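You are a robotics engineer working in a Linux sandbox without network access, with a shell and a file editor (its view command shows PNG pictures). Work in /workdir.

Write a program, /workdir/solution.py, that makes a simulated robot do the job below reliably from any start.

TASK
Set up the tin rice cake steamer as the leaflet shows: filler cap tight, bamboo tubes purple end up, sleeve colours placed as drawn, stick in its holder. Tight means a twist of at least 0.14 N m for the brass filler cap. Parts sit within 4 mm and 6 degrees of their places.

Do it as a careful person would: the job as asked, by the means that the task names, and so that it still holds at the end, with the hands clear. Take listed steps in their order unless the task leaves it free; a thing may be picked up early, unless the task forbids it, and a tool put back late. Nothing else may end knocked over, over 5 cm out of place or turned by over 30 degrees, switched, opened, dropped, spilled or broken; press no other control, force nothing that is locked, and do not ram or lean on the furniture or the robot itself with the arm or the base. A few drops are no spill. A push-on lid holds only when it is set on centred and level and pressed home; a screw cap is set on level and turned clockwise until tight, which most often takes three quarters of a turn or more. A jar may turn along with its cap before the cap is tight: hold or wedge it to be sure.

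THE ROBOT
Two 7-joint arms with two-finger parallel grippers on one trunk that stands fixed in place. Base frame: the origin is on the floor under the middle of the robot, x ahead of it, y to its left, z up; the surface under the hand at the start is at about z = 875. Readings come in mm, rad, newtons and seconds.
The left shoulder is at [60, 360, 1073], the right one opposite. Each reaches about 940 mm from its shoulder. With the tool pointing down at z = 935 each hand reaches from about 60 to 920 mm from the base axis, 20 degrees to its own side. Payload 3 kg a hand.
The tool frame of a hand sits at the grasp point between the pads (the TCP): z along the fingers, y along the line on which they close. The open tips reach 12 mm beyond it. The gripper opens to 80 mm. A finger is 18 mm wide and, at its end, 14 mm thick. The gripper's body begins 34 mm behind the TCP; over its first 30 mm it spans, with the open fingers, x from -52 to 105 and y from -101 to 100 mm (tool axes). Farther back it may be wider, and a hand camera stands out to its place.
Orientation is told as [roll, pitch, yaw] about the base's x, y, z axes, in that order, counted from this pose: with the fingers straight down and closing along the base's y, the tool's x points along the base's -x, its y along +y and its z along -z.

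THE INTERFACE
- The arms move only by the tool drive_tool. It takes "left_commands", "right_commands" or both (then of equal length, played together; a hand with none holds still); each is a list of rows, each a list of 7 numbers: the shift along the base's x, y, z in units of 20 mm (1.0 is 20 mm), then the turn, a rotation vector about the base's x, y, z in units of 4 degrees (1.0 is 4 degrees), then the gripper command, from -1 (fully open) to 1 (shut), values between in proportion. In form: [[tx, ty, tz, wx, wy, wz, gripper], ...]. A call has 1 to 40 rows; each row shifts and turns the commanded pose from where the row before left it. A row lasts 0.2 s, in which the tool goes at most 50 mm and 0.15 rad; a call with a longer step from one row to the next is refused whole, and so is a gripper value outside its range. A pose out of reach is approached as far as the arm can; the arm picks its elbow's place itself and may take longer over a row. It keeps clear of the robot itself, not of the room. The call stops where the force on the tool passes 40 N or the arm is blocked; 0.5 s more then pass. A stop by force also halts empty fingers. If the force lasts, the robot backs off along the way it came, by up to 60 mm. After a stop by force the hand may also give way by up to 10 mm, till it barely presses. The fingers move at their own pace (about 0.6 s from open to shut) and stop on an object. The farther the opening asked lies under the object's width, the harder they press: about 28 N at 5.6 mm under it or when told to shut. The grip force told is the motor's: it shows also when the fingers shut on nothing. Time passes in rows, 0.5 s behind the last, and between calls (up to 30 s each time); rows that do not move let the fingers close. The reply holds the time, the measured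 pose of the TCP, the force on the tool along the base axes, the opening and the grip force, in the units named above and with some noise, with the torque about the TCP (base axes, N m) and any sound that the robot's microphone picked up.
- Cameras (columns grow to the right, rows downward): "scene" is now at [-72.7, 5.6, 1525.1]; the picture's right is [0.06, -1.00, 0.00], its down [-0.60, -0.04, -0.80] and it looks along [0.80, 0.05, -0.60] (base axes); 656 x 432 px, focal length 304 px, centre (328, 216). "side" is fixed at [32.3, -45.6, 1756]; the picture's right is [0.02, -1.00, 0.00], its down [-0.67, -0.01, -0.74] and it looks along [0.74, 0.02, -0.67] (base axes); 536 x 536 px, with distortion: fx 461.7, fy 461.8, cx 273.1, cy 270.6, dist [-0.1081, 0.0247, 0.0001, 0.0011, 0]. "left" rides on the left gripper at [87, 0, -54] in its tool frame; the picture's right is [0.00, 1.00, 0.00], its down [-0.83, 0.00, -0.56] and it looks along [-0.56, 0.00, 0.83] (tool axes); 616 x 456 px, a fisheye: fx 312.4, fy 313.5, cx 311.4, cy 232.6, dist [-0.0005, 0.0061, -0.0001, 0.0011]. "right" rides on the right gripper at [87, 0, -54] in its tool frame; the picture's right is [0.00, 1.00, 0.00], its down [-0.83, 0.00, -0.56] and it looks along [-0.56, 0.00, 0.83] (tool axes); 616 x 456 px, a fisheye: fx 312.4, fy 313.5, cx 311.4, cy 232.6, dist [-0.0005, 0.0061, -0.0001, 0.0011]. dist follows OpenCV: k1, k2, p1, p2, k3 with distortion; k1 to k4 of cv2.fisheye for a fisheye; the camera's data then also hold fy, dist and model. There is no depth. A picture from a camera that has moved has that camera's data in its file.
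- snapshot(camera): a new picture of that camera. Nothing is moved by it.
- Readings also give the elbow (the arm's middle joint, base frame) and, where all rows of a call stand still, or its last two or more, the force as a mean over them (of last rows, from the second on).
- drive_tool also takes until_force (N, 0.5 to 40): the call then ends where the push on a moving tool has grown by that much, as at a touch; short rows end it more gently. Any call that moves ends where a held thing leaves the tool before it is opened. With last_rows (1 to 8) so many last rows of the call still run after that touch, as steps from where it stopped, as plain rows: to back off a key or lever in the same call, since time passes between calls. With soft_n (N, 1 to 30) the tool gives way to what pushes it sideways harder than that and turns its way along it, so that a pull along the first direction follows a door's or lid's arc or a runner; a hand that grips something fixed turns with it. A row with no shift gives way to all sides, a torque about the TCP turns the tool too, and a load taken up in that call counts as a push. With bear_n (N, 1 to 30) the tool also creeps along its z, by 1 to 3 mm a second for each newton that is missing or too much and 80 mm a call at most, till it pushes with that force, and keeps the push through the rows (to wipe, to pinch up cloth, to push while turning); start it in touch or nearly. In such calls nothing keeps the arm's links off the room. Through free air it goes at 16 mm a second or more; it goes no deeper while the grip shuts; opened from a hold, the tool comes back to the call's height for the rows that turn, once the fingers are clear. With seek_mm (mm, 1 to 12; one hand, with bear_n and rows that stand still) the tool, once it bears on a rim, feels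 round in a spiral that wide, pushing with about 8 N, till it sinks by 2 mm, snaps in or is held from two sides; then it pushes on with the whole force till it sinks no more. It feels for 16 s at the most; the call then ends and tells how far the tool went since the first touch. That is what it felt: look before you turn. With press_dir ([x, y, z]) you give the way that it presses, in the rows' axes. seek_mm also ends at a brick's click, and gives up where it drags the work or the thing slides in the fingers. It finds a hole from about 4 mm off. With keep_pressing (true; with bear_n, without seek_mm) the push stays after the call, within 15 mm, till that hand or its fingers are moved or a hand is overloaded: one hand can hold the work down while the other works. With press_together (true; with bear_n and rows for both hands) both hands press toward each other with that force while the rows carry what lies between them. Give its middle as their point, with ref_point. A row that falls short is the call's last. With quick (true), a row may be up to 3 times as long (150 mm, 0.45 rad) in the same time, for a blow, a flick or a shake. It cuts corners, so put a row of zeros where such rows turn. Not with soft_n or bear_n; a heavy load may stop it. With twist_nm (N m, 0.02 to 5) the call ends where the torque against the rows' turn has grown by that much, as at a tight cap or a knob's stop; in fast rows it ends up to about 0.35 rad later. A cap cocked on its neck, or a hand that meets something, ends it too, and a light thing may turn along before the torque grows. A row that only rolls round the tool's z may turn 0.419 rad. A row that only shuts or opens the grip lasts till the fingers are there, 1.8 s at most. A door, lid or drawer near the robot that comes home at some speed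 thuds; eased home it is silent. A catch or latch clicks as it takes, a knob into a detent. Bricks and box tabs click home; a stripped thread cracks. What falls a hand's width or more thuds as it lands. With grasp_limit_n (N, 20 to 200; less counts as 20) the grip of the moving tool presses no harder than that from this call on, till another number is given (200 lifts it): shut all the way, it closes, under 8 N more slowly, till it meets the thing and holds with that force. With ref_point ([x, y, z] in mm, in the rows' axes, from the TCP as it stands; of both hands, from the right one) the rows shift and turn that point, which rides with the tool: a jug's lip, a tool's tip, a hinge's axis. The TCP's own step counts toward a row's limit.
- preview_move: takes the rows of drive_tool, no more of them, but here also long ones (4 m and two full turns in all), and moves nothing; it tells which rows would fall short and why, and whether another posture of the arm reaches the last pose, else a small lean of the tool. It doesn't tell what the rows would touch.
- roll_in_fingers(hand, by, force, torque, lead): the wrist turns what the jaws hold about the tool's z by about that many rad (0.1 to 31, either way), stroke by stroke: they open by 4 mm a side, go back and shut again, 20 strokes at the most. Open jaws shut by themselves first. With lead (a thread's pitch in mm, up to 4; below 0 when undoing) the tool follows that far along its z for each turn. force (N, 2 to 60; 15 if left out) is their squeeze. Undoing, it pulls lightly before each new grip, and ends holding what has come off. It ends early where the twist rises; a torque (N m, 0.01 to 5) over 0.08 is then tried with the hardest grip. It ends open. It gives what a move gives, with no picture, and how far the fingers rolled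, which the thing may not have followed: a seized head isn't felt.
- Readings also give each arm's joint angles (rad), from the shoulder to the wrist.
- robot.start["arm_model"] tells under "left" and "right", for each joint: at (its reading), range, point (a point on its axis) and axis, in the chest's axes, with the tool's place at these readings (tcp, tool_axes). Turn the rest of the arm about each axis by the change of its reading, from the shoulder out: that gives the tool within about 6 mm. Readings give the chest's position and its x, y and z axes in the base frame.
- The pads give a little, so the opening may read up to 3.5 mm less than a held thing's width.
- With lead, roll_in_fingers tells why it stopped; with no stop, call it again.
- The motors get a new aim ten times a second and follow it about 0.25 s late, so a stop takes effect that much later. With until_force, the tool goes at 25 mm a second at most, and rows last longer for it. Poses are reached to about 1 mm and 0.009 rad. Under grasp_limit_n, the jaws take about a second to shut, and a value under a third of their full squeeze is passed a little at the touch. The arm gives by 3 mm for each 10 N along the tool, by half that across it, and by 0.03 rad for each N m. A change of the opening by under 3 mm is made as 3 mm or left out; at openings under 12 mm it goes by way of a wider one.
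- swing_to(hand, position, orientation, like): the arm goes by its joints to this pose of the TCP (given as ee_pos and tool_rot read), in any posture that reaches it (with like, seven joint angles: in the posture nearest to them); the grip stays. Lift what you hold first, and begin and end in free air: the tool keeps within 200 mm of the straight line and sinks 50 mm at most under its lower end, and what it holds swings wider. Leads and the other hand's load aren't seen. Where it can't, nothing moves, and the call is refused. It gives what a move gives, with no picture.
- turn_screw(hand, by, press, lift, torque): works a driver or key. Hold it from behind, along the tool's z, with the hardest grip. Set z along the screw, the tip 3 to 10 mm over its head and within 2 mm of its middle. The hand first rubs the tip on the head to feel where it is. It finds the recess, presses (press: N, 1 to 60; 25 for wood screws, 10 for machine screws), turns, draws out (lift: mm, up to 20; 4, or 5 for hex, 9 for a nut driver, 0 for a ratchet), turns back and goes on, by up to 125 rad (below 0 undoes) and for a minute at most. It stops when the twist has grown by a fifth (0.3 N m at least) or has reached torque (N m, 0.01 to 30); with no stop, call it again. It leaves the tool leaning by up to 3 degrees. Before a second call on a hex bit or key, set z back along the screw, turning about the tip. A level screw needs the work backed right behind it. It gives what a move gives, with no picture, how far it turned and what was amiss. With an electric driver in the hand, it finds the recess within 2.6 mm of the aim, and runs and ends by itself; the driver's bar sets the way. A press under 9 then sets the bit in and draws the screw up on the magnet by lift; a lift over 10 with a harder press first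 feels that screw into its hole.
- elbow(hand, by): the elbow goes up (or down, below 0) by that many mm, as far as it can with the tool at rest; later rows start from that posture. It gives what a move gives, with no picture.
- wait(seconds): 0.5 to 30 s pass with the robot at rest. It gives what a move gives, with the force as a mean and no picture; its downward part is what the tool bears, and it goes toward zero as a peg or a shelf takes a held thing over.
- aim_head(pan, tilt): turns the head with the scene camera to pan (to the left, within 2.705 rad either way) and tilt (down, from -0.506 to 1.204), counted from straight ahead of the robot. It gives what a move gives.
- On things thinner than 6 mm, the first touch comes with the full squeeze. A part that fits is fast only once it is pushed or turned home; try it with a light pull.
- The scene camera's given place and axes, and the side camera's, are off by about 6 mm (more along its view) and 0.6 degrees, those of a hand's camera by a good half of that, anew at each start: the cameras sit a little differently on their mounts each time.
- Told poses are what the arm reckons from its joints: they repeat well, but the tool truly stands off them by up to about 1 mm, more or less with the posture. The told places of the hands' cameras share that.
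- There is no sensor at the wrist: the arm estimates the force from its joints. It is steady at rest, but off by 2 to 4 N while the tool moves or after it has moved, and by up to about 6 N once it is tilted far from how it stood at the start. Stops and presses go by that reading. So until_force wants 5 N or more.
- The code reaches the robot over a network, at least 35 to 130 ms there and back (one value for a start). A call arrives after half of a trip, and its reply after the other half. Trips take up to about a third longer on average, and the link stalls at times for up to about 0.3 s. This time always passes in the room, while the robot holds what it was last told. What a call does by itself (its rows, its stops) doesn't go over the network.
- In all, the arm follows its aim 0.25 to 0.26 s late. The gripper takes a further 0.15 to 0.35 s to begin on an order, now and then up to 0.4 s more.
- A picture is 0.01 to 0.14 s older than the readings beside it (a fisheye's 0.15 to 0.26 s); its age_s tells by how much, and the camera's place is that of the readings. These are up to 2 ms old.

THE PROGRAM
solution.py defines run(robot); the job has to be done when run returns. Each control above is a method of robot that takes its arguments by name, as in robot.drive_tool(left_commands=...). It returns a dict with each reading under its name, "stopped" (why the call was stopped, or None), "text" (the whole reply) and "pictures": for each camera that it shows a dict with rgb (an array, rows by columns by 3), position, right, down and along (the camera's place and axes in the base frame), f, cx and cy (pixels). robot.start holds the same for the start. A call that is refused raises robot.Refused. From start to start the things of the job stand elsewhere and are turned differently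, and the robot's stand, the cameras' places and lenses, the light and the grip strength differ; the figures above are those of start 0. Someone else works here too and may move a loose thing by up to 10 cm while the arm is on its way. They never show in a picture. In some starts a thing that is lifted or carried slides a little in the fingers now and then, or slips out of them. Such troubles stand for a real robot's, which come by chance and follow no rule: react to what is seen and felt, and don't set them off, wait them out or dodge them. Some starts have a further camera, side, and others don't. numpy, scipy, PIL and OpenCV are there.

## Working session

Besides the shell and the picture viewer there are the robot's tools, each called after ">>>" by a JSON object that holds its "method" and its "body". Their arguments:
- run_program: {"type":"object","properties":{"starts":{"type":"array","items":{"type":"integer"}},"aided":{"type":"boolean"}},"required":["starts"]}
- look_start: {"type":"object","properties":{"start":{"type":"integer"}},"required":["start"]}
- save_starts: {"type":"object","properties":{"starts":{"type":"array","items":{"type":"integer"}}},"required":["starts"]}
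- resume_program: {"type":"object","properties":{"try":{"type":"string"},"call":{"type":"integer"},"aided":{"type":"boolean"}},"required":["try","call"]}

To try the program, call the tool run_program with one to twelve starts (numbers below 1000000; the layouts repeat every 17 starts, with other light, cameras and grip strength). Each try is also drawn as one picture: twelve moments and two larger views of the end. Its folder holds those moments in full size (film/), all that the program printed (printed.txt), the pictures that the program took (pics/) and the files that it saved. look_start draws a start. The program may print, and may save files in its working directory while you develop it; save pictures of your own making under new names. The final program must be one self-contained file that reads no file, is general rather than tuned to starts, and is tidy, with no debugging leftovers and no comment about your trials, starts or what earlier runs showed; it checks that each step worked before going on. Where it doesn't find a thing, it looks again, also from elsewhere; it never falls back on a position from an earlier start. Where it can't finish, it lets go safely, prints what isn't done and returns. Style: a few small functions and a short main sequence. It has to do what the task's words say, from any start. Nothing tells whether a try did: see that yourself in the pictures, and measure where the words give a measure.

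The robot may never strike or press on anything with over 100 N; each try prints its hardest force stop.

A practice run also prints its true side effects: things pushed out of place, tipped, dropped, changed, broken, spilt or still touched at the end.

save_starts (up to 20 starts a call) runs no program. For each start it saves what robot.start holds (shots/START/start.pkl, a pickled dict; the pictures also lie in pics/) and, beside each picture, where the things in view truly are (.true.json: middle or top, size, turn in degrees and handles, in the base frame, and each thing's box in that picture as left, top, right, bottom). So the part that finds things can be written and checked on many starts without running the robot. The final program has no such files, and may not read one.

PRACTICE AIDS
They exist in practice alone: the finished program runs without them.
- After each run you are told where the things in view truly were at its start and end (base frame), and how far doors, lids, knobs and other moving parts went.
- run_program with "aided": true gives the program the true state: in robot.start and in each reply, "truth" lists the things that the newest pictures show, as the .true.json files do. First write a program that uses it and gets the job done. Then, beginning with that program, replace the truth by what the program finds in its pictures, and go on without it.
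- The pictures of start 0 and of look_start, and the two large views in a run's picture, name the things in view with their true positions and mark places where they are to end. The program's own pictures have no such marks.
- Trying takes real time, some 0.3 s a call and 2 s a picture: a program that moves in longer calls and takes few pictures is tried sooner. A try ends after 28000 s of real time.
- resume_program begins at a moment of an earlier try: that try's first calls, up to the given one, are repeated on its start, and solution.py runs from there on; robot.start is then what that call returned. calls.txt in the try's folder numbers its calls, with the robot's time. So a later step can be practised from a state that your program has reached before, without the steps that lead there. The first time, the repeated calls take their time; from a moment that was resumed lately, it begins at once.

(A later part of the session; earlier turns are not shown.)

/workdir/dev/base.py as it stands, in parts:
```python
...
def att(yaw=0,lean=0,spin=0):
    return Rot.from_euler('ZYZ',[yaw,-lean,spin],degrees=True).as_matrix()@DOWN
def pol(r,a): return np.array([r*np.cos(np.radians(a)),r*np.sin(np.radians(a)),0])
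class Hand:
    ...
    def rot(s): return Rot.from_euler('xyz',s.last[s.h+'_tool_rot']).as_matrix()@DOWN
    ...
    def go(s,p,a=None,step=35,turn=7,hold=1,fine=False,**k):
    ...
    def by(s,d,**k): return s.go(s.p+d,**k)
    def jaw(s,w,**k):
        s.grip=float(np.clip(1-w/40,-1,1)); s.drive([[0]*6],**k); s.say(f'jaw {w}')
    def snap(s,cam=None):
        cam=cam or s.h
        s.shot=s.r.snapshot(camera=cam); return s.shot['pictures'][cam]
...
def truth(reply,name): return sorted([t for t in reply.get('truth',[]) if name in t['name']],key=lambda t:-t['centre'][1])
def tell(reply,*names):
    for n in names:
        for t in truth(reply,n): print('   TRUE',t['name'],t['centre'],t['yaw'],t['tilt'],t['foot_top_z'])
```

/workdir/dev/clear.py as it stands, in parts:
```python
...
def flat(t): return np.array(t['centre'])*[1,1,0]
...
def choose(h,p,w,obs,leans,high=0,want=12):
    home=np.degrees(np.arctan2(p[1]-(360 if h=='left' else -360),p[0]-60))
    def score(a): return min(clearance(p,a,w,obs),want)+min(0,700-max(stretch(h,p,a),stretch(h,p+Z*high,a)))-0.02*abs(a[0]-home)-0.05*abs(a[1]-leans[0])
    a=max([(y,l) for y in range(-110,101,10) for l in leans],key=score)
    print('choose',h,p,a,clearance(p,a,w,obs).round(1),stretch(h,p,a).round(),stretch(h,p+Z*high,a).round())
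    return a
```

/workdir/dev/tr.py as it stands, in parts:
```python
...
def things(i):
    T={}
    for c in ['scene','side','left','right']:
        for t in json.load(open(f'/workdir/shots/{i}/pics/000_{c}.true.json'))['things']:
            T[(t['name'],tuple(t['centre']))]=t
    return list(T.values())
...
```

```bash
cd /workdir && ls -la . dev runs && cat dev/base.py dev/clear.py
```

```text
.:
total 44
drwxr-xr-x  8 agent agent 4096 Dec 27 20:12 .
drwxr-xr-x 22 root  root  4096 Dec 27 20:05 ..
drwxr-xr-x  2 agent agent 4096 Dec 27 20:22 dev
drwxr-xr-x  2 agent agent 4096 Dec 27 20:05 pics
drwxr-xr-x 12 agent agent 4096 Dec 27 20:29 runs
drwxr-xr-x 19 agent agent 4096 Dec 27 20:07 shots
-rw-r--r--  1 agent agent 4848 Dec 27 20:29 solution.py
drwxr-xr-x  3 agent agent 4096 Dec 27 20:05 start0
drwxr-xr-x  2 agent agent 4096 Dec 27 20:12 tmp

dev:
total 56
drwxr-xr-x 2 agent agent 4096 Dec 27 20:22 .
drwxr-xr-x 8 agent agent 4096 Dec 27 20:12 ..
-rw-r--r-- 1 agent agent 2830 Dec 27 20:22 base.py
-rw-r--r-- 1 agent agent 1458 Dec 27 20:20 clear.py
-rw-r--r-- 1 agent agent 1066 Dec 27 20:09 e1.py
-rw-r--r-- 1 agent agent  872 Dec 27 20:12 e2.py
-rw-r--r-- 1 agent agent 1418 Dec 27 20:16 e3.py
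-rw-r--r-- 1 agent agent 2087 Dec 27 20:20 e4.py
-rw-r--r-- 1 agent agent  560 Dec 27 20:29 e5.py
-rw-r--r-- 1 agent agent 2441 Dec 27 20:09 geo.py
-rw-r--r-- 1 agent agent 2929 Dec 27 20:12 meas.py
-rw-r--r-- 1 agent agent  690 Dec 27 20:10 mont.py
-rwxr-xr-x 1 agent agent   75 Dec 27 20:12 py
-rw-r--r-- 1 agent agent  353 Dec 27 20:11 tr.py

runs:
total 48
drwxr-xr-x 12 agent agent 4096 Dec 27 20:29 .
drwxr-xr-x  8 agent agent 4096 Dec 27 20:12 ..
drwxr-xr-x  3 agent agent 4096 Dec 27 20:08 002_start2
drwxr-xr-x  4 agent agent 4096 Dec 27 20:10 003_start0
drwxr-xr-x  4 agent agent 4096 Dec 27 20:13 004_start5
drwxr-xr-x  4 agent agent 4096 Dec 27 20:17 005_start5
drwxr-xr-x  4 agent agent 4096 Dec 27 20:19 006_start5
drwxr-xr-x  4 agent agent 4096 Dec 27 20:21 007_start5
drwxr-xr-x  4 agent agent 4096 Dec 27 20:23 008_start5
drwxr-xr-x  4 agent agent 4096 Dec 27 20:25 009_start5
drwxr-xr-x  4 agent agent 4096 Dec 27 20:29 010_start5
drwxr-xr-x  4 agent agent 4096 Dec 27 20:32 011_start5
import numpy as np, cv2, json, pickle, os, time
from scipy.spatial.transform import Rotation as Rot
DOWN=np.diag([-1.,1.,-1.])
def att(yaw=0,lean=0,spin=0):
    return Rot.from_euler('ZYZ',[yaw,-lean,spin],degrees=True).as_matrix()@DOWN
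def pol(r,a): return np.array([r*np.cos(np.radians(a)),r*np.sin(np.radians(a)),0])
class Hand:
    def __init__(s,robot,h,a=None):
        s.r=robot; s.h=h; s.last=robot.start; s.grip=-1.; s.a=np.zeros(3) if a is None else np.array(a,float); s.p=s.pos; s.R=s.rot
    @property
    def pos(s): return np.array(s.last[s.h+'_ee_pos'],float)
    @property
    def rot(s): return Rot.from_euler('xyz',s.last[s.h+'_tool_rot']).as_matrix()@DOWN
    def say(s,tag):
        L=s.last;h=s.h
        print(f"{tag} {h} {s.pos} F{L[h+'_ft_force']} T{L[h+'_wrist_torque']} w{L[h+'_width']} g{L[h+'_grasp_force']} t{L['clock']}",(L['stopped'] or '')[:70],{k:v for k,v in L.items() if 'sound' in k or 'heard' in k} or '')
    def drive(s,rows,**k):
        s.last=s.r.drive_tool(**{s.h+'_commands':[[*map(float,r),s.grip] for r in rows]},**k); return s.last
    def sync(s):
        off=False
        if np.linalg.norm(s.pos-s.p)>1.6 or s.last["stopped"]: s.p=s.pos; off=True
        if Rot.from_matrix(s.rot@s.R.T).magnitude()>0.015: s.R=s.rot; off=True
        return off
    def go(s,p,a=None,step=35,turn=7,hold=1,fine=False,**k):
        a=s.a if a is None else np.r_[a,0,0][:3].astype(float)
        p=np.asarray(p,float); d=p-s.p
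        n=max(1,int(np.ceil(max(np.linalg.norm(d)/step,np.abs(a-s.a).sum()/turn))))
        Rs=[s.R]+[att(*(s.a+(a-s.a)*(i+1)/n)) for i in range(n)]
        rows=[[*(d/n/20),*(Rot.from_matrix(B@A.T).as_rotvec(degrees=True)/4)] for A,B in zip(Rs,Rs[1:])]+[[0]*6]*(3 if fine else hold)
        for i in range(0,len(rows),40):
            s.drive(rows[i:i+40],**k)
            if s.last['stopped']: break
        s.a=a; s.p=p; s.R=att(*a)
        s.say(f"go err{(s.pos-p).round(1)} {Rot.from_matrix(s.rot@att(*a).T).as_rotvec(degrees=True).round(2)}")
        if s.sync() and fine: s.go(p)
        return s.last
    def by(s,d,**k): return s.go(s.p+d,**k)
    def jaw(s,w,**k):
        s.grip=float(np.clip(1-w/40,-1,1)); s.drive([[0]*6],**k); s.say(f'jaw {w}')
    def snap(s,cam=None):
        cam=cam or s.h
        s.shot=s.r.snapshot(camera=cam); return s.shot['pictures'][cam]
    def look(s,target,dist,yaw=0,down=56):
        R=att(yaw,56-down)
        cam=np.asarray(target,float)-R@np.array([-.56,0,.828])*dist
        s.go(cam-R@np.array([87,0,-54.]),(yaw,56-down))
        return s.snap()
def truth(reply,name): return sorted([t for t in reply.get('truth',[]) if name in t['name']],key=lambda t:-t['centre'][1])
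def tell(reply,*names):
    for n in names:
        for t in truth(reply,n): print('   TRUE',t['name'],t['centre'],t['yaw'],t['tilt'],t['foot_top_z'])
Z=np.array([0,0,1.])
def flat(t): return np.array(t['centre'])*[1,1,0]
def extra(r): print('   TEXT',[l for l in r['text'].split('\n') if not l.startswith(('left_','right_','chest','clock','head'))])
def box(x,y,z,step=9):
    g=[np.linspace(a,b,int((b-a)/step)+2) for a,b in (x,y,z)]
    return np.stack(np.meshgrid(*g),-1).reshape(-1,3)
BODY=np.vstack([box((-32,32),(-102,102),(-100,-34),14),box((32,105),(-16,16),(-75,-34),14),box((-55,55),(-55,55),(-260,-100),28)])
def hand_points(w):
    f=np.vstack([box((-9,9),(w/2,w/2+14),(-8,12)),box((-10,10),(w/2+8,w/2+26),(-34,-18))])
    return np.vstack([BODY,f,f*[1,-1,1]])
def clearance(p,a,w,obs):
    P=p+hand_points(w)@att(*a).T; O=np.array(obs,float)
    side=np.linalg.norm(P[:,None,:2]-O[:,:2],axis=2)-O[:,2]; up=P[:,None,2]-O[:,3]
    return min(np.maximum(side,up).min(),P[:,2].min()-881)
def stretch(h,p,a):
    z=att(*a)[:,2]; v=p-207*z-[60,360 if h=='left' else -360,1073]
    return np.hypot(v@z,np.linalg.norm(np.cross(v,z))-88)
def choose(h,p,w,obs,leans,high=0,want=12):
    home=np.degrees(np.arctan2(p[1]-(360 if h=='left' else -360),p[0]-60))
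    def score(a): return min(clearance(p,a,w,obs),want)+min(0,700-max(stretch(h,p,a),stretch(h,p+Z*high,a)))-0.02*abs(a[0]-home)-0.05*abs(a[1]-leans[0])
    a=max([(y,l) for y in range(-110,101,10) for l in leans],key=score)
    print('choose',h,p,a,clearance(p,a,w,obs).round(1),stretch(h,p,a).round(),stretch(h,p+Z*high,a).round())
    return a
```

```bash
cd /workdir && cat dev/e4.py dev/e5.py dev/geo.py dev/meas.py dev/tr.py dev/mont.py dev/py
```

```text
def run(robot):
    L=Hand(robot,'left'); R=Hand(robot,'right'); s=robot.start
    b=truth(s,'boiler')[0]; l=truth(s,'lid')[0]
    B=flat(b); C=flat(l); by=b['yaw']+90; ly=l['yaw']+90
    sl=[flat(t) for t in truth(s,'sleeve')]; tu=[flat(t) for t in truth(s,'tube')]; st=flat(truth(s,'stick')[0]); cap=flat(truth(s,'cap')[0])
    obs=[[*B[:2],83,1007]]+[[*(B+pol(90,by+k))[:2],30,968] for k in (90,-90)]+[[*(B+pol(96,by-130))[:2],9,958]]+[[*p[:2],20.5,951] for p in sl]+[[*p[:2],15,1031] for p in tu]+[[*st[:2],11,1056]]
    R.go([500,-380,1200],(0,0))
    S=C+pol(32.5,ly+180)
    L.jaw(16)
    L.go(S+Z*1100,(ly-90,10)); L.go(S+Z*945,fine=True); L.snap()
    L.go(S+Z*910,step=5,until_force=8)
    L.jaw(0); L.snap(); tell(L.shot,'lid')
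    L.go(S+Z*1050,step=20); L.snap(); tell(L.shot,'lid')
    T=B+pol(32.5,by+180)
    L.go(T+Z*1050,(by-90,10)); L.go(T+Z*1030,fine=True); L.snap(); tell(L.shot,'lid','boiler')
    L.go(T+Z*995,step=3,until_force=9); L.snap(); tell(L.shot,'lid','boiler')
    L.jaw(16); L.by([0,0,80]); L.snap(); tell(L.shot,'lid','boiler')
    L.jaw(80); L.go(B+[-60,0,1150],(0,0)); L.snap()
    relay=C+[-33,22,0]
    a=choose('right',cap+Z*908,46,obs,(20,0,10,30,40,50))
    R.jaw(46); R.go(cap+Z*1100,a); R.go(cap+Z*980,fine=True); R.snap(); R.go(cap+Z*908,step=5,until_force=8); R.jaw(0); R.snap(); tell(R.shot,'cap')
    a=choose('right',relay+Z*908,46,obs,(a[1],))
    R.go(cap+Z*1100); R.go(relay+Z*1100,a); R.go(relay+Z*925); R.go(relay+Z*902,step=3,until_force=6); R.jaw(46); R.by(Z*180); R.go([500,-380,1200],(0,0))
    a=choose('left',relay+Z*911,46,obs,(0,))
    L.jaw(46); L.go(relay+Z*1100,a); L.go(relay+Z*980,fine=True); L.snap(); tell(L.shot,'cap'); cap=flat(truth(L.shot,'cap')[0])
    L.go(cap+Z*935,fine=True); L.go(cap+Z*911,step=5,until_force=8); L.jaw(0); L.go(cap+Z*1060); L.snap(); tell(L.shot,'cap')
    P=B+pol(55,by)
    L.go(P+Z*1060,(by,0)); L.go(P+Z*1035,fine=True); L.snap(); tell(L.shot,'cap','boiler')
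    R.look(B+[0,0,990],330,50,8)
    L.go(P+Z*1005,step=2,until_force=6); L.snap(); R.snap(); tell(L.shot,'cap','boiler','lid')
def run(robot):
    L=Hand(robot,'left',(-108,0,0)); R=Hand(robot,'right',(50,55,0))
    L.grip=1; R.grip=1
    L.jaw(38); L.go(L.p,(60,0),fine=True); L.jaw(0)
    L.go(L.p-Z*1,(-130,0),turn=12,twist_nm=0.4,hold=4); R.snap(); tell(R.shot,'cap')
    L.jaw(38); L.go(L.p,(0,0),fine=True); L.jaw(0)
    for k in range(16):
        L.go(L.p,(L.a[0]-4,0),turn=2,hold=5); R.snap(); tell(R.shot,'cap')
        if abs(L.last['left_wrist_torque'][2])>0.55: break
    extra(L.last)
    L.jaw(38); L.go(L.p,hold=5); R.jaw(36); R.snap(); tell(R.shot,'cap','boiler','lid')
import numpy as np, cv2, json, pickle
def load(path):
    p=json.load(open(path.replace('.png','.json')))
    for k in ('position','right','down','along','dist'):
        if k in p: p[k]=np.array(p[k],float)
    p['rgb']=cv2.imread(path)[:,:,::-1].copy()
    return p
def axes(p):
    M=np.array([p['right'],p['down'],p['along']],float)
    u,_,vt=np.linalg.svd(M); return u@vt
def project(p,P):
    P=np.asarray(P,float); Q=(P-p['position'])@axes(p).T
    x,y,z=Q[...,0],Q[...,1],Q[...,2]
    fy=p.get('fy',p['f'])
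    if p.get('model')=='fisheye':
        r=np.hypot(x,y)+1e-12; t=np.arctan2(r,z); k=p['dist']; t2=t*t
        d=t*(1+t2*(k[0]+t2*(k[1]+t2*(k[2]+t2*k[3]))))/r
        return np.stack([p['cx']+p['f']*x*d,p['cy']+fy*y*d],-1)
    a,b=x/z,y/z
    if p.get('model')=='radial':
        k1,k2,p1,p2,k3=p['dist']; r2=a*a+b*b; s=1+r2*(k1+r2*(k2+r2*k3))
        a,b=a*s+2*p1*a*b+p2*(r2+2*a*a), b*s+p1*(r2+2*b*b)+2*p2*a*b
    return np.stack([p['cx']+p['f']*a,p['cy']+fy*b],-1)
def ray(p,uv):
    uv=np.asarray(uv,float); fy=p.get('fy',p['f'])
    a=(uv[...,0]-p['cx'])/p['f']; b=(uv[...,1]-p['cy'])/fy
    if p.get('model')=='fisheye':
        d=np.hypot(a,b)+1e-12; t=d.copy(); k=p['dist']
        for _ in range(8):
            t2=t*t; t=d/(1+t2*(k[0]+t2*(k[1]+t2*(k[2]+t2*k[3]))))
        v=np.stack([a/d*np.sin(t),b/d*np.sin(t),np.cos(t)],-1)
    else:
        if p.get('model')=='radial':
            k1,k2,p1,p2,k3=p['dist']; a0,b0=a,b
            for _ in range(10):
                r2=a*a+b*b; s=1+r2*(k1+r2*(k2+r2*k3)); a,b=(a0-2*p1*a*b-p2*(r2+2*a*a))/s,(b0-p1*(r2+2*b*b)-2*p2*a*b)/s
        v=np.stack([a,b,np.ones_like(a)],-1); v/=np.linalg.norm(v,axis=-1,keepdims=True)
    return v@axes(p)
def onz(p,uv,z):
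    d=ray(p,uv); return p['position']+d*((z-p['position'][2])/d[...,2])[...,None]
def tri(obs):
    A=np.zeros((3,3)); b=np.zeros(3); L=[]
    for p,uv in obs:
        d=ray(p,uv); M=np.eye(3)-np.outer(d,d); A+=M; b+=M@p['position']; L.append((M,p['position']))
    X=np.linalg.solve(A,b); return X,[round(float(np.linalg.norm(M@(X-c))),2) for M,c in L]
def ortho(p,c,z,half,s=4):
    """top view, x up, y left"""
    n=int(2*half*s); g=(np.arange(n)-(n-1)/2)/s
    P=np.stack(np.broadcast_arrays(c[0]-g[:,None],c[1]-g[None,:],z),-1)
    uv=project(p,P).astype(np.float32)
    return cv2.remap(p['rgb'],uv[...,0],uv[...,1],cv2.INTER_CUBIC)
def save(name,rgb): cv2.imwrite(name,np.ascontiguousarray(rgb[:,:,::-1]))
import sys; sys.path.insert(0,'/workdir/dev')
from geo import *
from scipy.spatial.transform import Rotation as Rot
from scipy.ndimage import map_coordinates, gaussian_filter
from scipy.optimize import least_squares
def corrected(p,m):
    A=axes(p); q=dict(p); q['position']=p['position']+m[:3]@A
    B=Rot.from_rotvec(np.radians(m[3:])).as_matrix()@A
    q['right'],q['down'],q['along']=B; return q
def circ(c,r,n=48,a0=0,a1=360):
    a=np.radians(np.linspace(a0,a1,n,endpoint=False))
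    return np.array(c)+r*np.stack([np.cos(a),np.sin(a),0*a],1), np.stack([np.cos(a),np.sin(a),0*a],1)
def edges(p,P,N,w,pol):
    "search along N (3D, mm) +-w mm; pol +1: brighter outward, 0 any colour"
    s=np.linspace(-w,w,41); uv=project(p,P[:,None]+s[None,:,None]*N[:,None])
    if 'sm' not in p: p['sm']=gaussian_filter(p['rgb'].astype(float),(0.6,0.6,0))
    I=np.stack([map_coordinates(p['sm'][...,k],[uv[...,1],uv[...,0]],order=3,mode='nearest',prefilter=False) for k in range(3)],-1)
    g=np.gradient(I,axis=1)/(s[1]-s[0])
    g=np.linalg.norm(g,axis=2) if pol==0 else np.maximum(pol*g.mean(2),0)
    k=np.argmax(g,1); i=np.arange(len(P)); ok=(k>0)&(k<40); k=np.clip(k,1,39)
    a,b,c=g[i,k-1],g[i,k],g[i,k+1]; d=s[k]+(s[1]-s[0])*0.5*(a-c)/(a-2*b+c-1e-9)
    q=project(p,P+d[:,None]*N); T=np.cross(N,[0,0,1]); t=project(p,P+0.1*T)-project(p,P); n=np.stack([t[:,1],-t[:,0]],1); n/=np.linalg.norm(n,axis=1)[:,None]
    ok&=(b>6)&(q[:,0]>3)&(q[:,0]<612)&(q[:,1]>3)&(q[:,1]<452)
    return q,n,ok
def fit(pics,model,x0,widths=(5,4,3,2,1.5,1.5),m0=np.zeros(6),mw=1.):
    keys=list(x0); x=np.r_[m0,[x0[k] for k in keys]]
    for p in pics: p['sm']=gaussian_filter(p['rgb'].astype(float),(0.5,0.5,0))
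    for w in widths:
        cs=model(dict(zip(keys,x[6:])))
        E=[[edges(corrected(p,x[:6]),P,N,w,pol) for (P,N),pol in cs] for p in pics]
        def res(y):
            cs=model(dict(zip(keys,y[6:]))); out=[mw*(y[:6]-m0)/[3,3,3,.3,.3,.3]]
            for p,e in zip(pics,E):
                c=corrected(p,y[:6])
                for ((P,N),pol),(q,n,ok) in zip(cs,e): out.append((((project(c,P)-q)*n).sum(1))[ok])
            return np.concatenate(out)
        r=least_squares(res,x,loss='cauchy',f_scale=0.5*w/1.5); x=r.x
    print('median res',np.median(abs(r.fun)).round(2),len(r.fun),'mount',x[:6].round(2)); X=dict(zip(keys,x[6:].round(2).tolist())); print(X)
    return X,x[:6]
def draw(pics,model,X,m,s=3,half=110):
    out=[]
    for p in pics:
        c=corrected(p,m); cs=model(X); uv0=project(c,np.vstack([P for (P,N),_ in cs])).mean(0).astype(int)
        im=cv2.copyMakeBorder(p['rgb'],half,half,half,half,0)[uv0[1]:uv0[1]+2*half,uv0[0]:uv0[0]+2*half]
        im=cv2.resize(im,None,fx=s,fy=s,interpolation=cv2.INTER_CUBIC)
        for (P,N),_ in cs:
            for q in (project(c,P)-uv0+half+0.5)*s-0.5: cv2.circle(im,tuple(np.round(q).astype(int)),1,(0,255,0),-1)
        out.append(im[::-1,::-1])
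    return out
import json
def things(i):
    T={}
    for c in ['scene','side','left','right']:
        for t in json.load(open(f'/workdir/shots/{i}/pics/000_{c}.true.json'))['things']:
            T[(t['name'],tuple(t['centre']))]=t
    return list(T.values())
def get(i,name): return sorted([t for t in things(i) if name in t['name']],key=lambda t:-t['centre'][1])
import sys,cv2,numpy as np,glob
# mont.py out cols scale files...
out,cols,s=sys.argv[1],int(sys.argv[2]),float(sys.argv[3])
ims=[]
for f in sys.argv[4:]:
    im=cv2.imread(f)
    if 'left' in f or 'right' in f: im=im[::-1,::-1].copy()
    im=cv2.resize(im,None,fx=s,fy=s,interpolation=cv2.INTER_CUBIC if s>1 else cv2.INTER_AREA)
    cv2.putText(im,f.split('/')[-1][:-4],(5,20),0,0.6,(0,0,255),2); ims.append(im)
H=max(i.shape[0] for i in ims);W=max(i.shape[1] for i in ims)
ims=[cv2.copyMakeBorder(i,0,H-i.shape[0],0,W-i.shape[1],0) for i in ims]
while len(ims)%cols: ims.append(np.zeros_like(ims[0]))
cv2.imwrite(out,np.vstack([np.hstack(ims[i:i+cols]) for i in range(0,len(ims),cols)]))
#!/bin/bash
PYTHONPATH=/workdir/dev:/workdir:$PYTHONPATH exec python3 "$@"
```

View /workdir/start0/pics/000_scene.png

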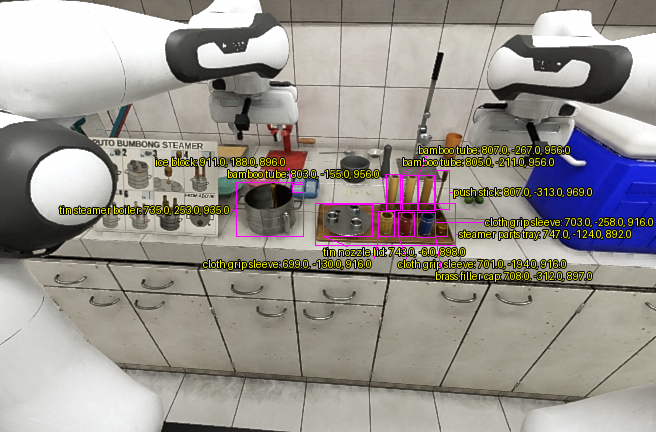

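```bash
cd /workdir && ls runs/003_start0/pics | grep png | tr '\n' ' '; dev/py dev/mont.py tmp/a.png 3 0.8 runs/003_start0/pics/0{07,13,20}_left.png runs/003_start0/pics/0{28,33,39}_right.png 2>&1 | tail -3; cat shots/0/pics/000_scene.true.json | head -c 1500
```

```text
000_left.png 000_right.png 000_scene.png 000_side.png 003_left.png 006_left.png 008_left.png 010_left.png 013_left.png 016_left.png 019_left.png 021_left.png 024_left.png 028_right.png 030_right.png 032_right.png 035_right.png 037_right.png 039_right.png     if 'left' in f or 'right' in f: im=im[::-1,::-1].copy()
                                       ~~^^^^^^^^^^^
TypeError: 'NoneType' object is not subscriptable
{"time_s": 0.0, "things": [{"name": "tin steamer boiler", "centre": [735.0, 253.0, 935.0], "size": [224.0, 162.0, 120.0], "yaw": -95.0, "tilt": 0, "foot_top_z": [875.0, 995.0], "box": [236, 182, 303, 236]}, {"name": "tin nozzle lid", "centre": [743.0, -6.0, 898.0], "size": [166.0, 166.0, 34.0], "yaw": -53.0, "tilt": 0, "foot_top_z": [881.0, 915.0], "box": [323, 204, 372, 236]}, {"name": "bamboo tube", "centre": [803.0, -155.0, 956.0], "size": [30.0, 30.0, 150.0], "yaw": -88.0, "tilt": 0, "foot_top_z": [881.0, 1031.0], "box": [386, 174, 400, 210]}, {"name": "cloth grip sleeve", "centre": [701.0, -194.0, 916.0], "size": [41.0, 41.0, 70.0], "yaw": -88.0, "tilt": 0, "foot_top_z": [881.0, 951.0], "box": [398, 212, 414, 236]}, {"name": "bamboo tube", "centre": [805.0, -211.0, 956.0], "size": [30.0, 30.0, 150.0], "yaw": -88.0, "tilt": 0, "foot_top_z": [881.0, 1031.0], "box": [402, 175, 417, 210]}, {"name": "cloth grip sleeve", "centre": [703.0, -258.0, 916.0], "size": [41.0, 41.0, 70.0], "yaw": -88.0, "tilt": 0, "foot_top_z": [881.0, 951.0], "box": [417, 212, 435, 237]}, {"name": "bamboo tube", "centre":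 [807.0, -267.0, 956.0], "size": [30.0, 30.0, 150.0], "yaw": -88.0, "tilt": 0, "foot_top_z": [881.0, 1031.0], "box": [418, 175, 434, 210]}, {"name": "cloth grip sleeve", "centre": [699.0, -130.0, 916.0], "size": [41.0, 41.0, 70.0], "yaw": -88.0, "tilt": 0, "foot_top_z": [881.0, 951.0], "box": [378, 211, 394, 236]}, {"name": "push stick", "centre": [807.0, -313.0, 969.0], "size": [16.
```

```bash
cd /workdir && dev/py dev/mont.py tmp/a.png 3 1 runs/003_start0/pics/0{08,13,21}_left.png runs/003_start0/pics/0{28,32,39}_right.png 2>&1 | tail -3
```

```text
(no output)
```

View /workdir/tmp/a.png

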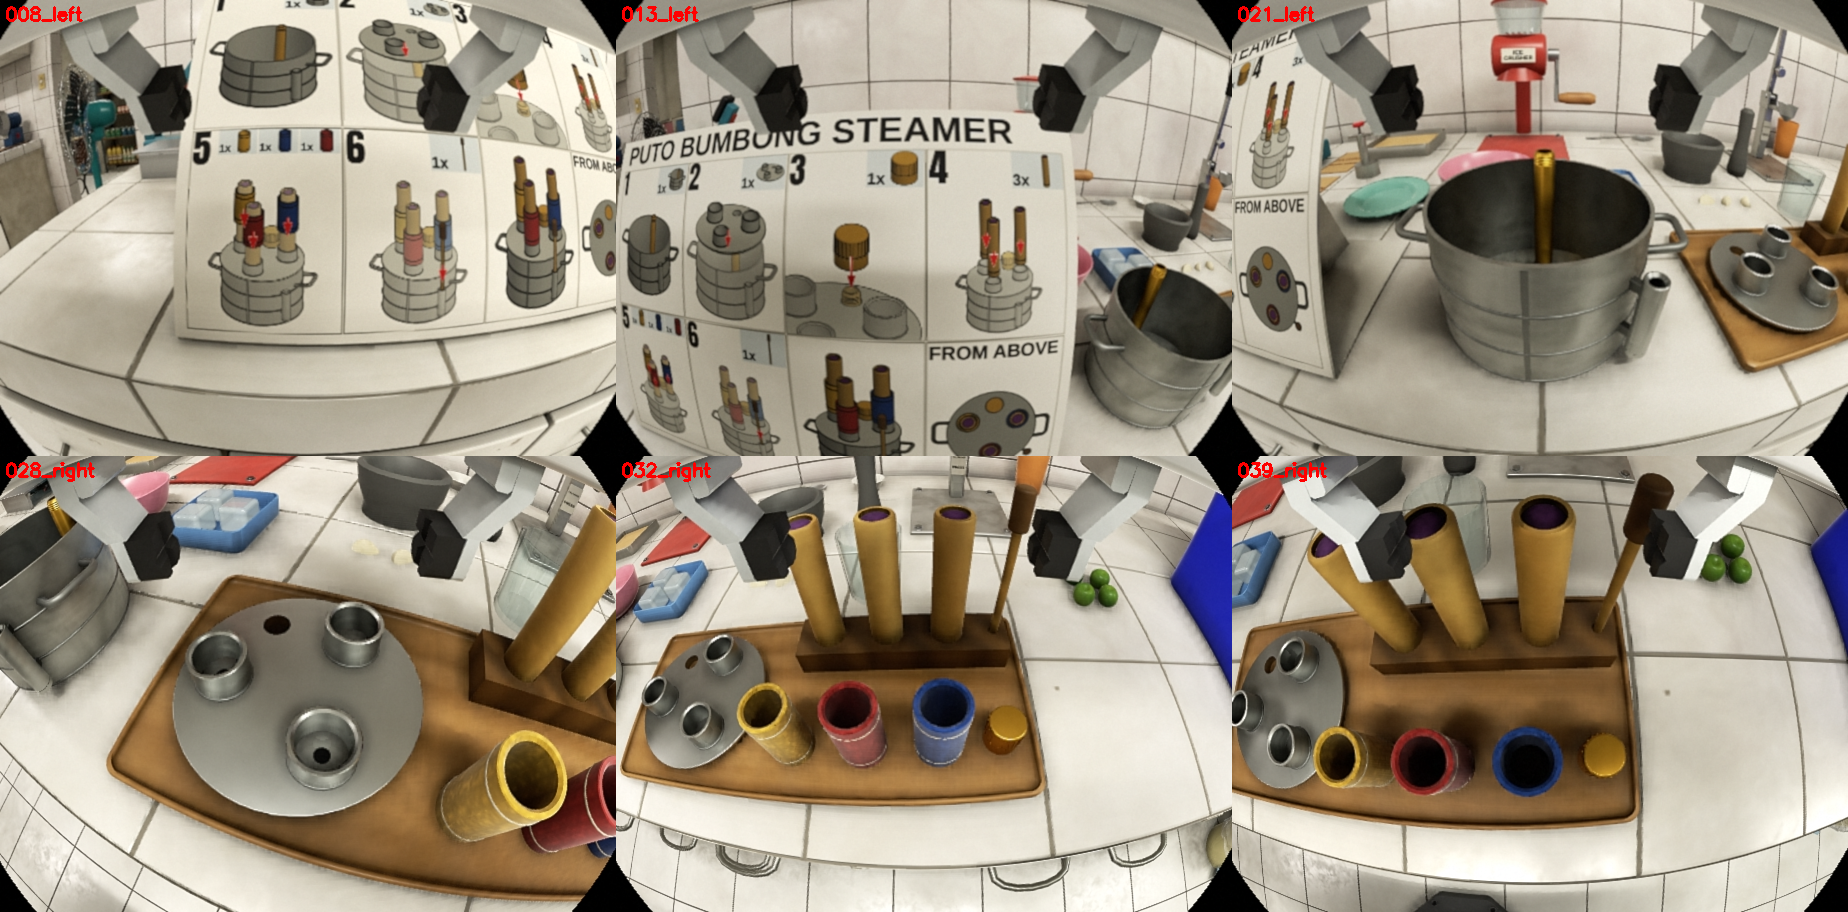

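```bash
cd /workdir && tail -5 runs/011_start5/calls.txt | cut -c1-200; tail -12 runs/011_start5/printed.txt | cut -c1-250; dev/py -c "
from tr import *
for t in things(5): print(t['name'],t['centre'],t['size'],t['yaw'])"
cat > dev/e6.py <<'E'
def run(robot):
    L=Hand(robot,'left'); R=Hand(robot,'right',(50,55,0))
    x=L.rot[:,0]; L.a=np.array([np.degrees(np.arctan2(-x[1],-x[0])),0,0]); L.grip=R.grip=0.05
    R.by(-60*att(50,55)[:,2]+Z*20); R.by(Z*150+[-60,-60,0]); R.go([500,-380,1200],(0,0))
    L.by(Z*130); L.go([600,250,1200],(0,0))
    s=robot.snapshot(camera='scene'); tell(s,'boiler','lid','tube','sleeve','stick','tray')
    l=truth(s,'lid')[0]; B=flat(l); by=l['yaw']+90
    sl=[flat(t) for t in truth(s,'sleeve')]; tu=[flat(t) for t in truth(s,'tube')]; st=flat(truth(s,'stick')[0])
    relay=flat(truth(s,'tray')[0])+[-25,140,0]
    O={'b':[*B[:2],83,1016],'st':[*st[:2],11,1056]}
    for k in (90,-90): O[k]=[*(B+pol(90,by+k))[:2],30,968]
    for i in range(3): O['s',i]=[*sl[i][:2],20.5,951]; O['t',i]=[*tu[i][:2],15,1031]
    socks=[B+pol(50,by+k) for k in (65,-65,180)]
    for i in range(3):
        del O['t',i]; obs=list(O.values())
        a=choose('right',tu[i]+Z*1015,44,obs,(20,30,40),high=90)
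        R.jaw(44); R.go(tu[i]+Z*1110,a); R.go(tu[i]+Z*1060,fine=True); R.snap(); R.go(tu[i]+Z*1015,step=8,until_force=8); R.jaw(0)
        R.go(tu[i]+Z*1110,step=15); R.snap(); tell(R.shot,'tube')
        a=choose('right',relay+Z*1015,44,obs,(a[1],))
        R.go(relay+Z*1110,a); R.go(relay+Z*1025); R.go(relay+Z*1008,step=3,until_force=6); R.jaw(44); R.by(Z*80); R.snap(); tell(R.shot,'tube'); R.go([560,-330,1200],(0,0))
        p=min((flat(t) for t in truth(R.shot,'tube')),key=lambda q:np.linalg.norm(q-relay))
        a=choose('left',p+Z*1015,44,obs,(20,))
        L.jaw(44); L.go(p+Z*1200,a); L.go(p+Z*1060,fine=True); L.snap(); L.go(p+Z*1015,step=8,until_force=8); L.jaw(0)
        L.go(p+Z*1170); L.snap(); tell(L.shot,'tube')
        S=socks[i]
        a=choose('left',S+Z*1117,44,obs,(a[1],),high=50)
        if i==2: L.go(S+[-30,-70,1170],a)
        L.go(S+Z*1170,a); L.go(S+Z*1150,fine=True); L.snap(); tell(L.shot,'tube','lid')
        L.go(S+Z*1110,step=3,until_force=6); L.snap(); tell(L.shot,'tube','lid'); L.jaw(44); L.by(Z*70); L.snap(); tell(L.shot,'tube')
        O['t',i]=[*S[:2],15,1133]
        L.go([560,250,1200],(0,20))
E
cat dev/base.py dev/clear.py dev/e6.py > solution.py
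```

```text
137 253.2 s snapshot
138 254.4 s drive_tool
139 256.2 s drive_tool
140 257.3 s drive_tool
141 257.4 s snapshot
   TRUE brass filler cap [752.0, 241.0, 1000.0] -72.0 0 [984.0, 1016.0]
go err[ 0.  -0.5 -1.1] [ 0.2   0.11 -0.33] left [ 750.5  243.  1016.3] F[2.6, -0.2, -0.3] T[-0.01, -0.04, 0.27] w30.4 g40.1 t250.9  
   TRUE brass filler cap [752.0, 241.0, 1000.0] -72.0 0 [984.0, 1016.0]
go err[ 0.2 -0.4 -1. ] [ 0.15  0.07 -0.4 ] left [ 750.7  243.1 1016.4] F[3.6, 1.6, 0.5] T[-0.15, 0.02, 0.26] w30.4 g40.3 t253.1  
   TRUE brass filler cap [753.0, 240.0, 1000.0] -73.0 0 [984.0, 1016.0]
   TEXT ["left joints allow a turn about the tool's z of: [2.967, -3.142]"]
jaw 38 left [ 750.7  243.  1016.4] F[1.7, 1.5, 0.9] T[-0.06, 0.09, -0.05] w38.2 g0.2 t254.4  
go err[ 0.2 -0.5 -1. ] [ 0.16  0.07 -0.92] left [ 750.7  243.  1016.4] F[1.6, 1.5, 0.9] T[-0.06, 0.09, -0.05] w38.2 g0.0 t256.2  
jaw 36 right [635.1 159.3 944.2] F[-1.3, -0.2, 1.5] T[-0.1, 0.01, -0.3] w35.9 g0.1 t257.3  
   TRUE brass filler cap [753.0, 240.0, 1000.0] -72.0 0 [984.0, 1016.0]
   TRUE tin steamer boiler [698.0, 239.0, 935.0] -89.0 0 [875.0, 995.0]
   TRUE tin nozzle lid [697.0, 239.0, 990.0] -88.0 0 [973.0, 1007.0]
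tin steamer boiler [696.0, 241.0, 935.0] [224.0, 162.0, 120.0] -87.0
tin nozzle lid [698.0, -4.0, 898.0] [166.0, 166.0, 34.0] -59.0
bamboo tube [741.0, -159.0, 956.0] [30.0, 30.0, 150.0] -94.0
cloth grip sleeve [635.0, -187.0, 916.0] [41.0, 41.0, 70.0] -94.0
bamboo tube [737.0, -215.0, 956.0] [30.0, 30.0, 150.0] -94.0
cloth grip sleeve [630.0, -251.0, 916.0] [41.0, 41.0, 70.0] -94.0
bamboo tube [732.0, -271.0, 956.0] [30.0, 30.0, 150.0] -94.0
cloth grip sleeve [640.0, -123.0, 916.0] [41.0, 41.0, 70.0] -94.0
push stick [727.0, -317.0, 969.0] [16.0, 16.0, 175.0] -94.0
brass filler cap [629.0, -305.0, 897.0] [32.0, 32.0, 32.0] -94.0
steamer parts tray [689.0, -122.0, 892.0] [440.0, 200.0, 34.0] -94.0
ice block [861.0, 188.0, 896.0] [38.0, 38.0, 34.0] 180.0
ice block [885.0, 140.0, 896.0] [38.0, 38.0, 34.0] 180.0
ice tub [885.0, 165.0, 890.0] [110.0, 110.0, 30.0] 180.0
melamine bowl [885.0, 325.0, 903.0] [132.0, 129.0, 56.0] 180.0
ice block [909.0, 188.0, 896.0] [38.0, 38.0, 34.0] 180.0
```

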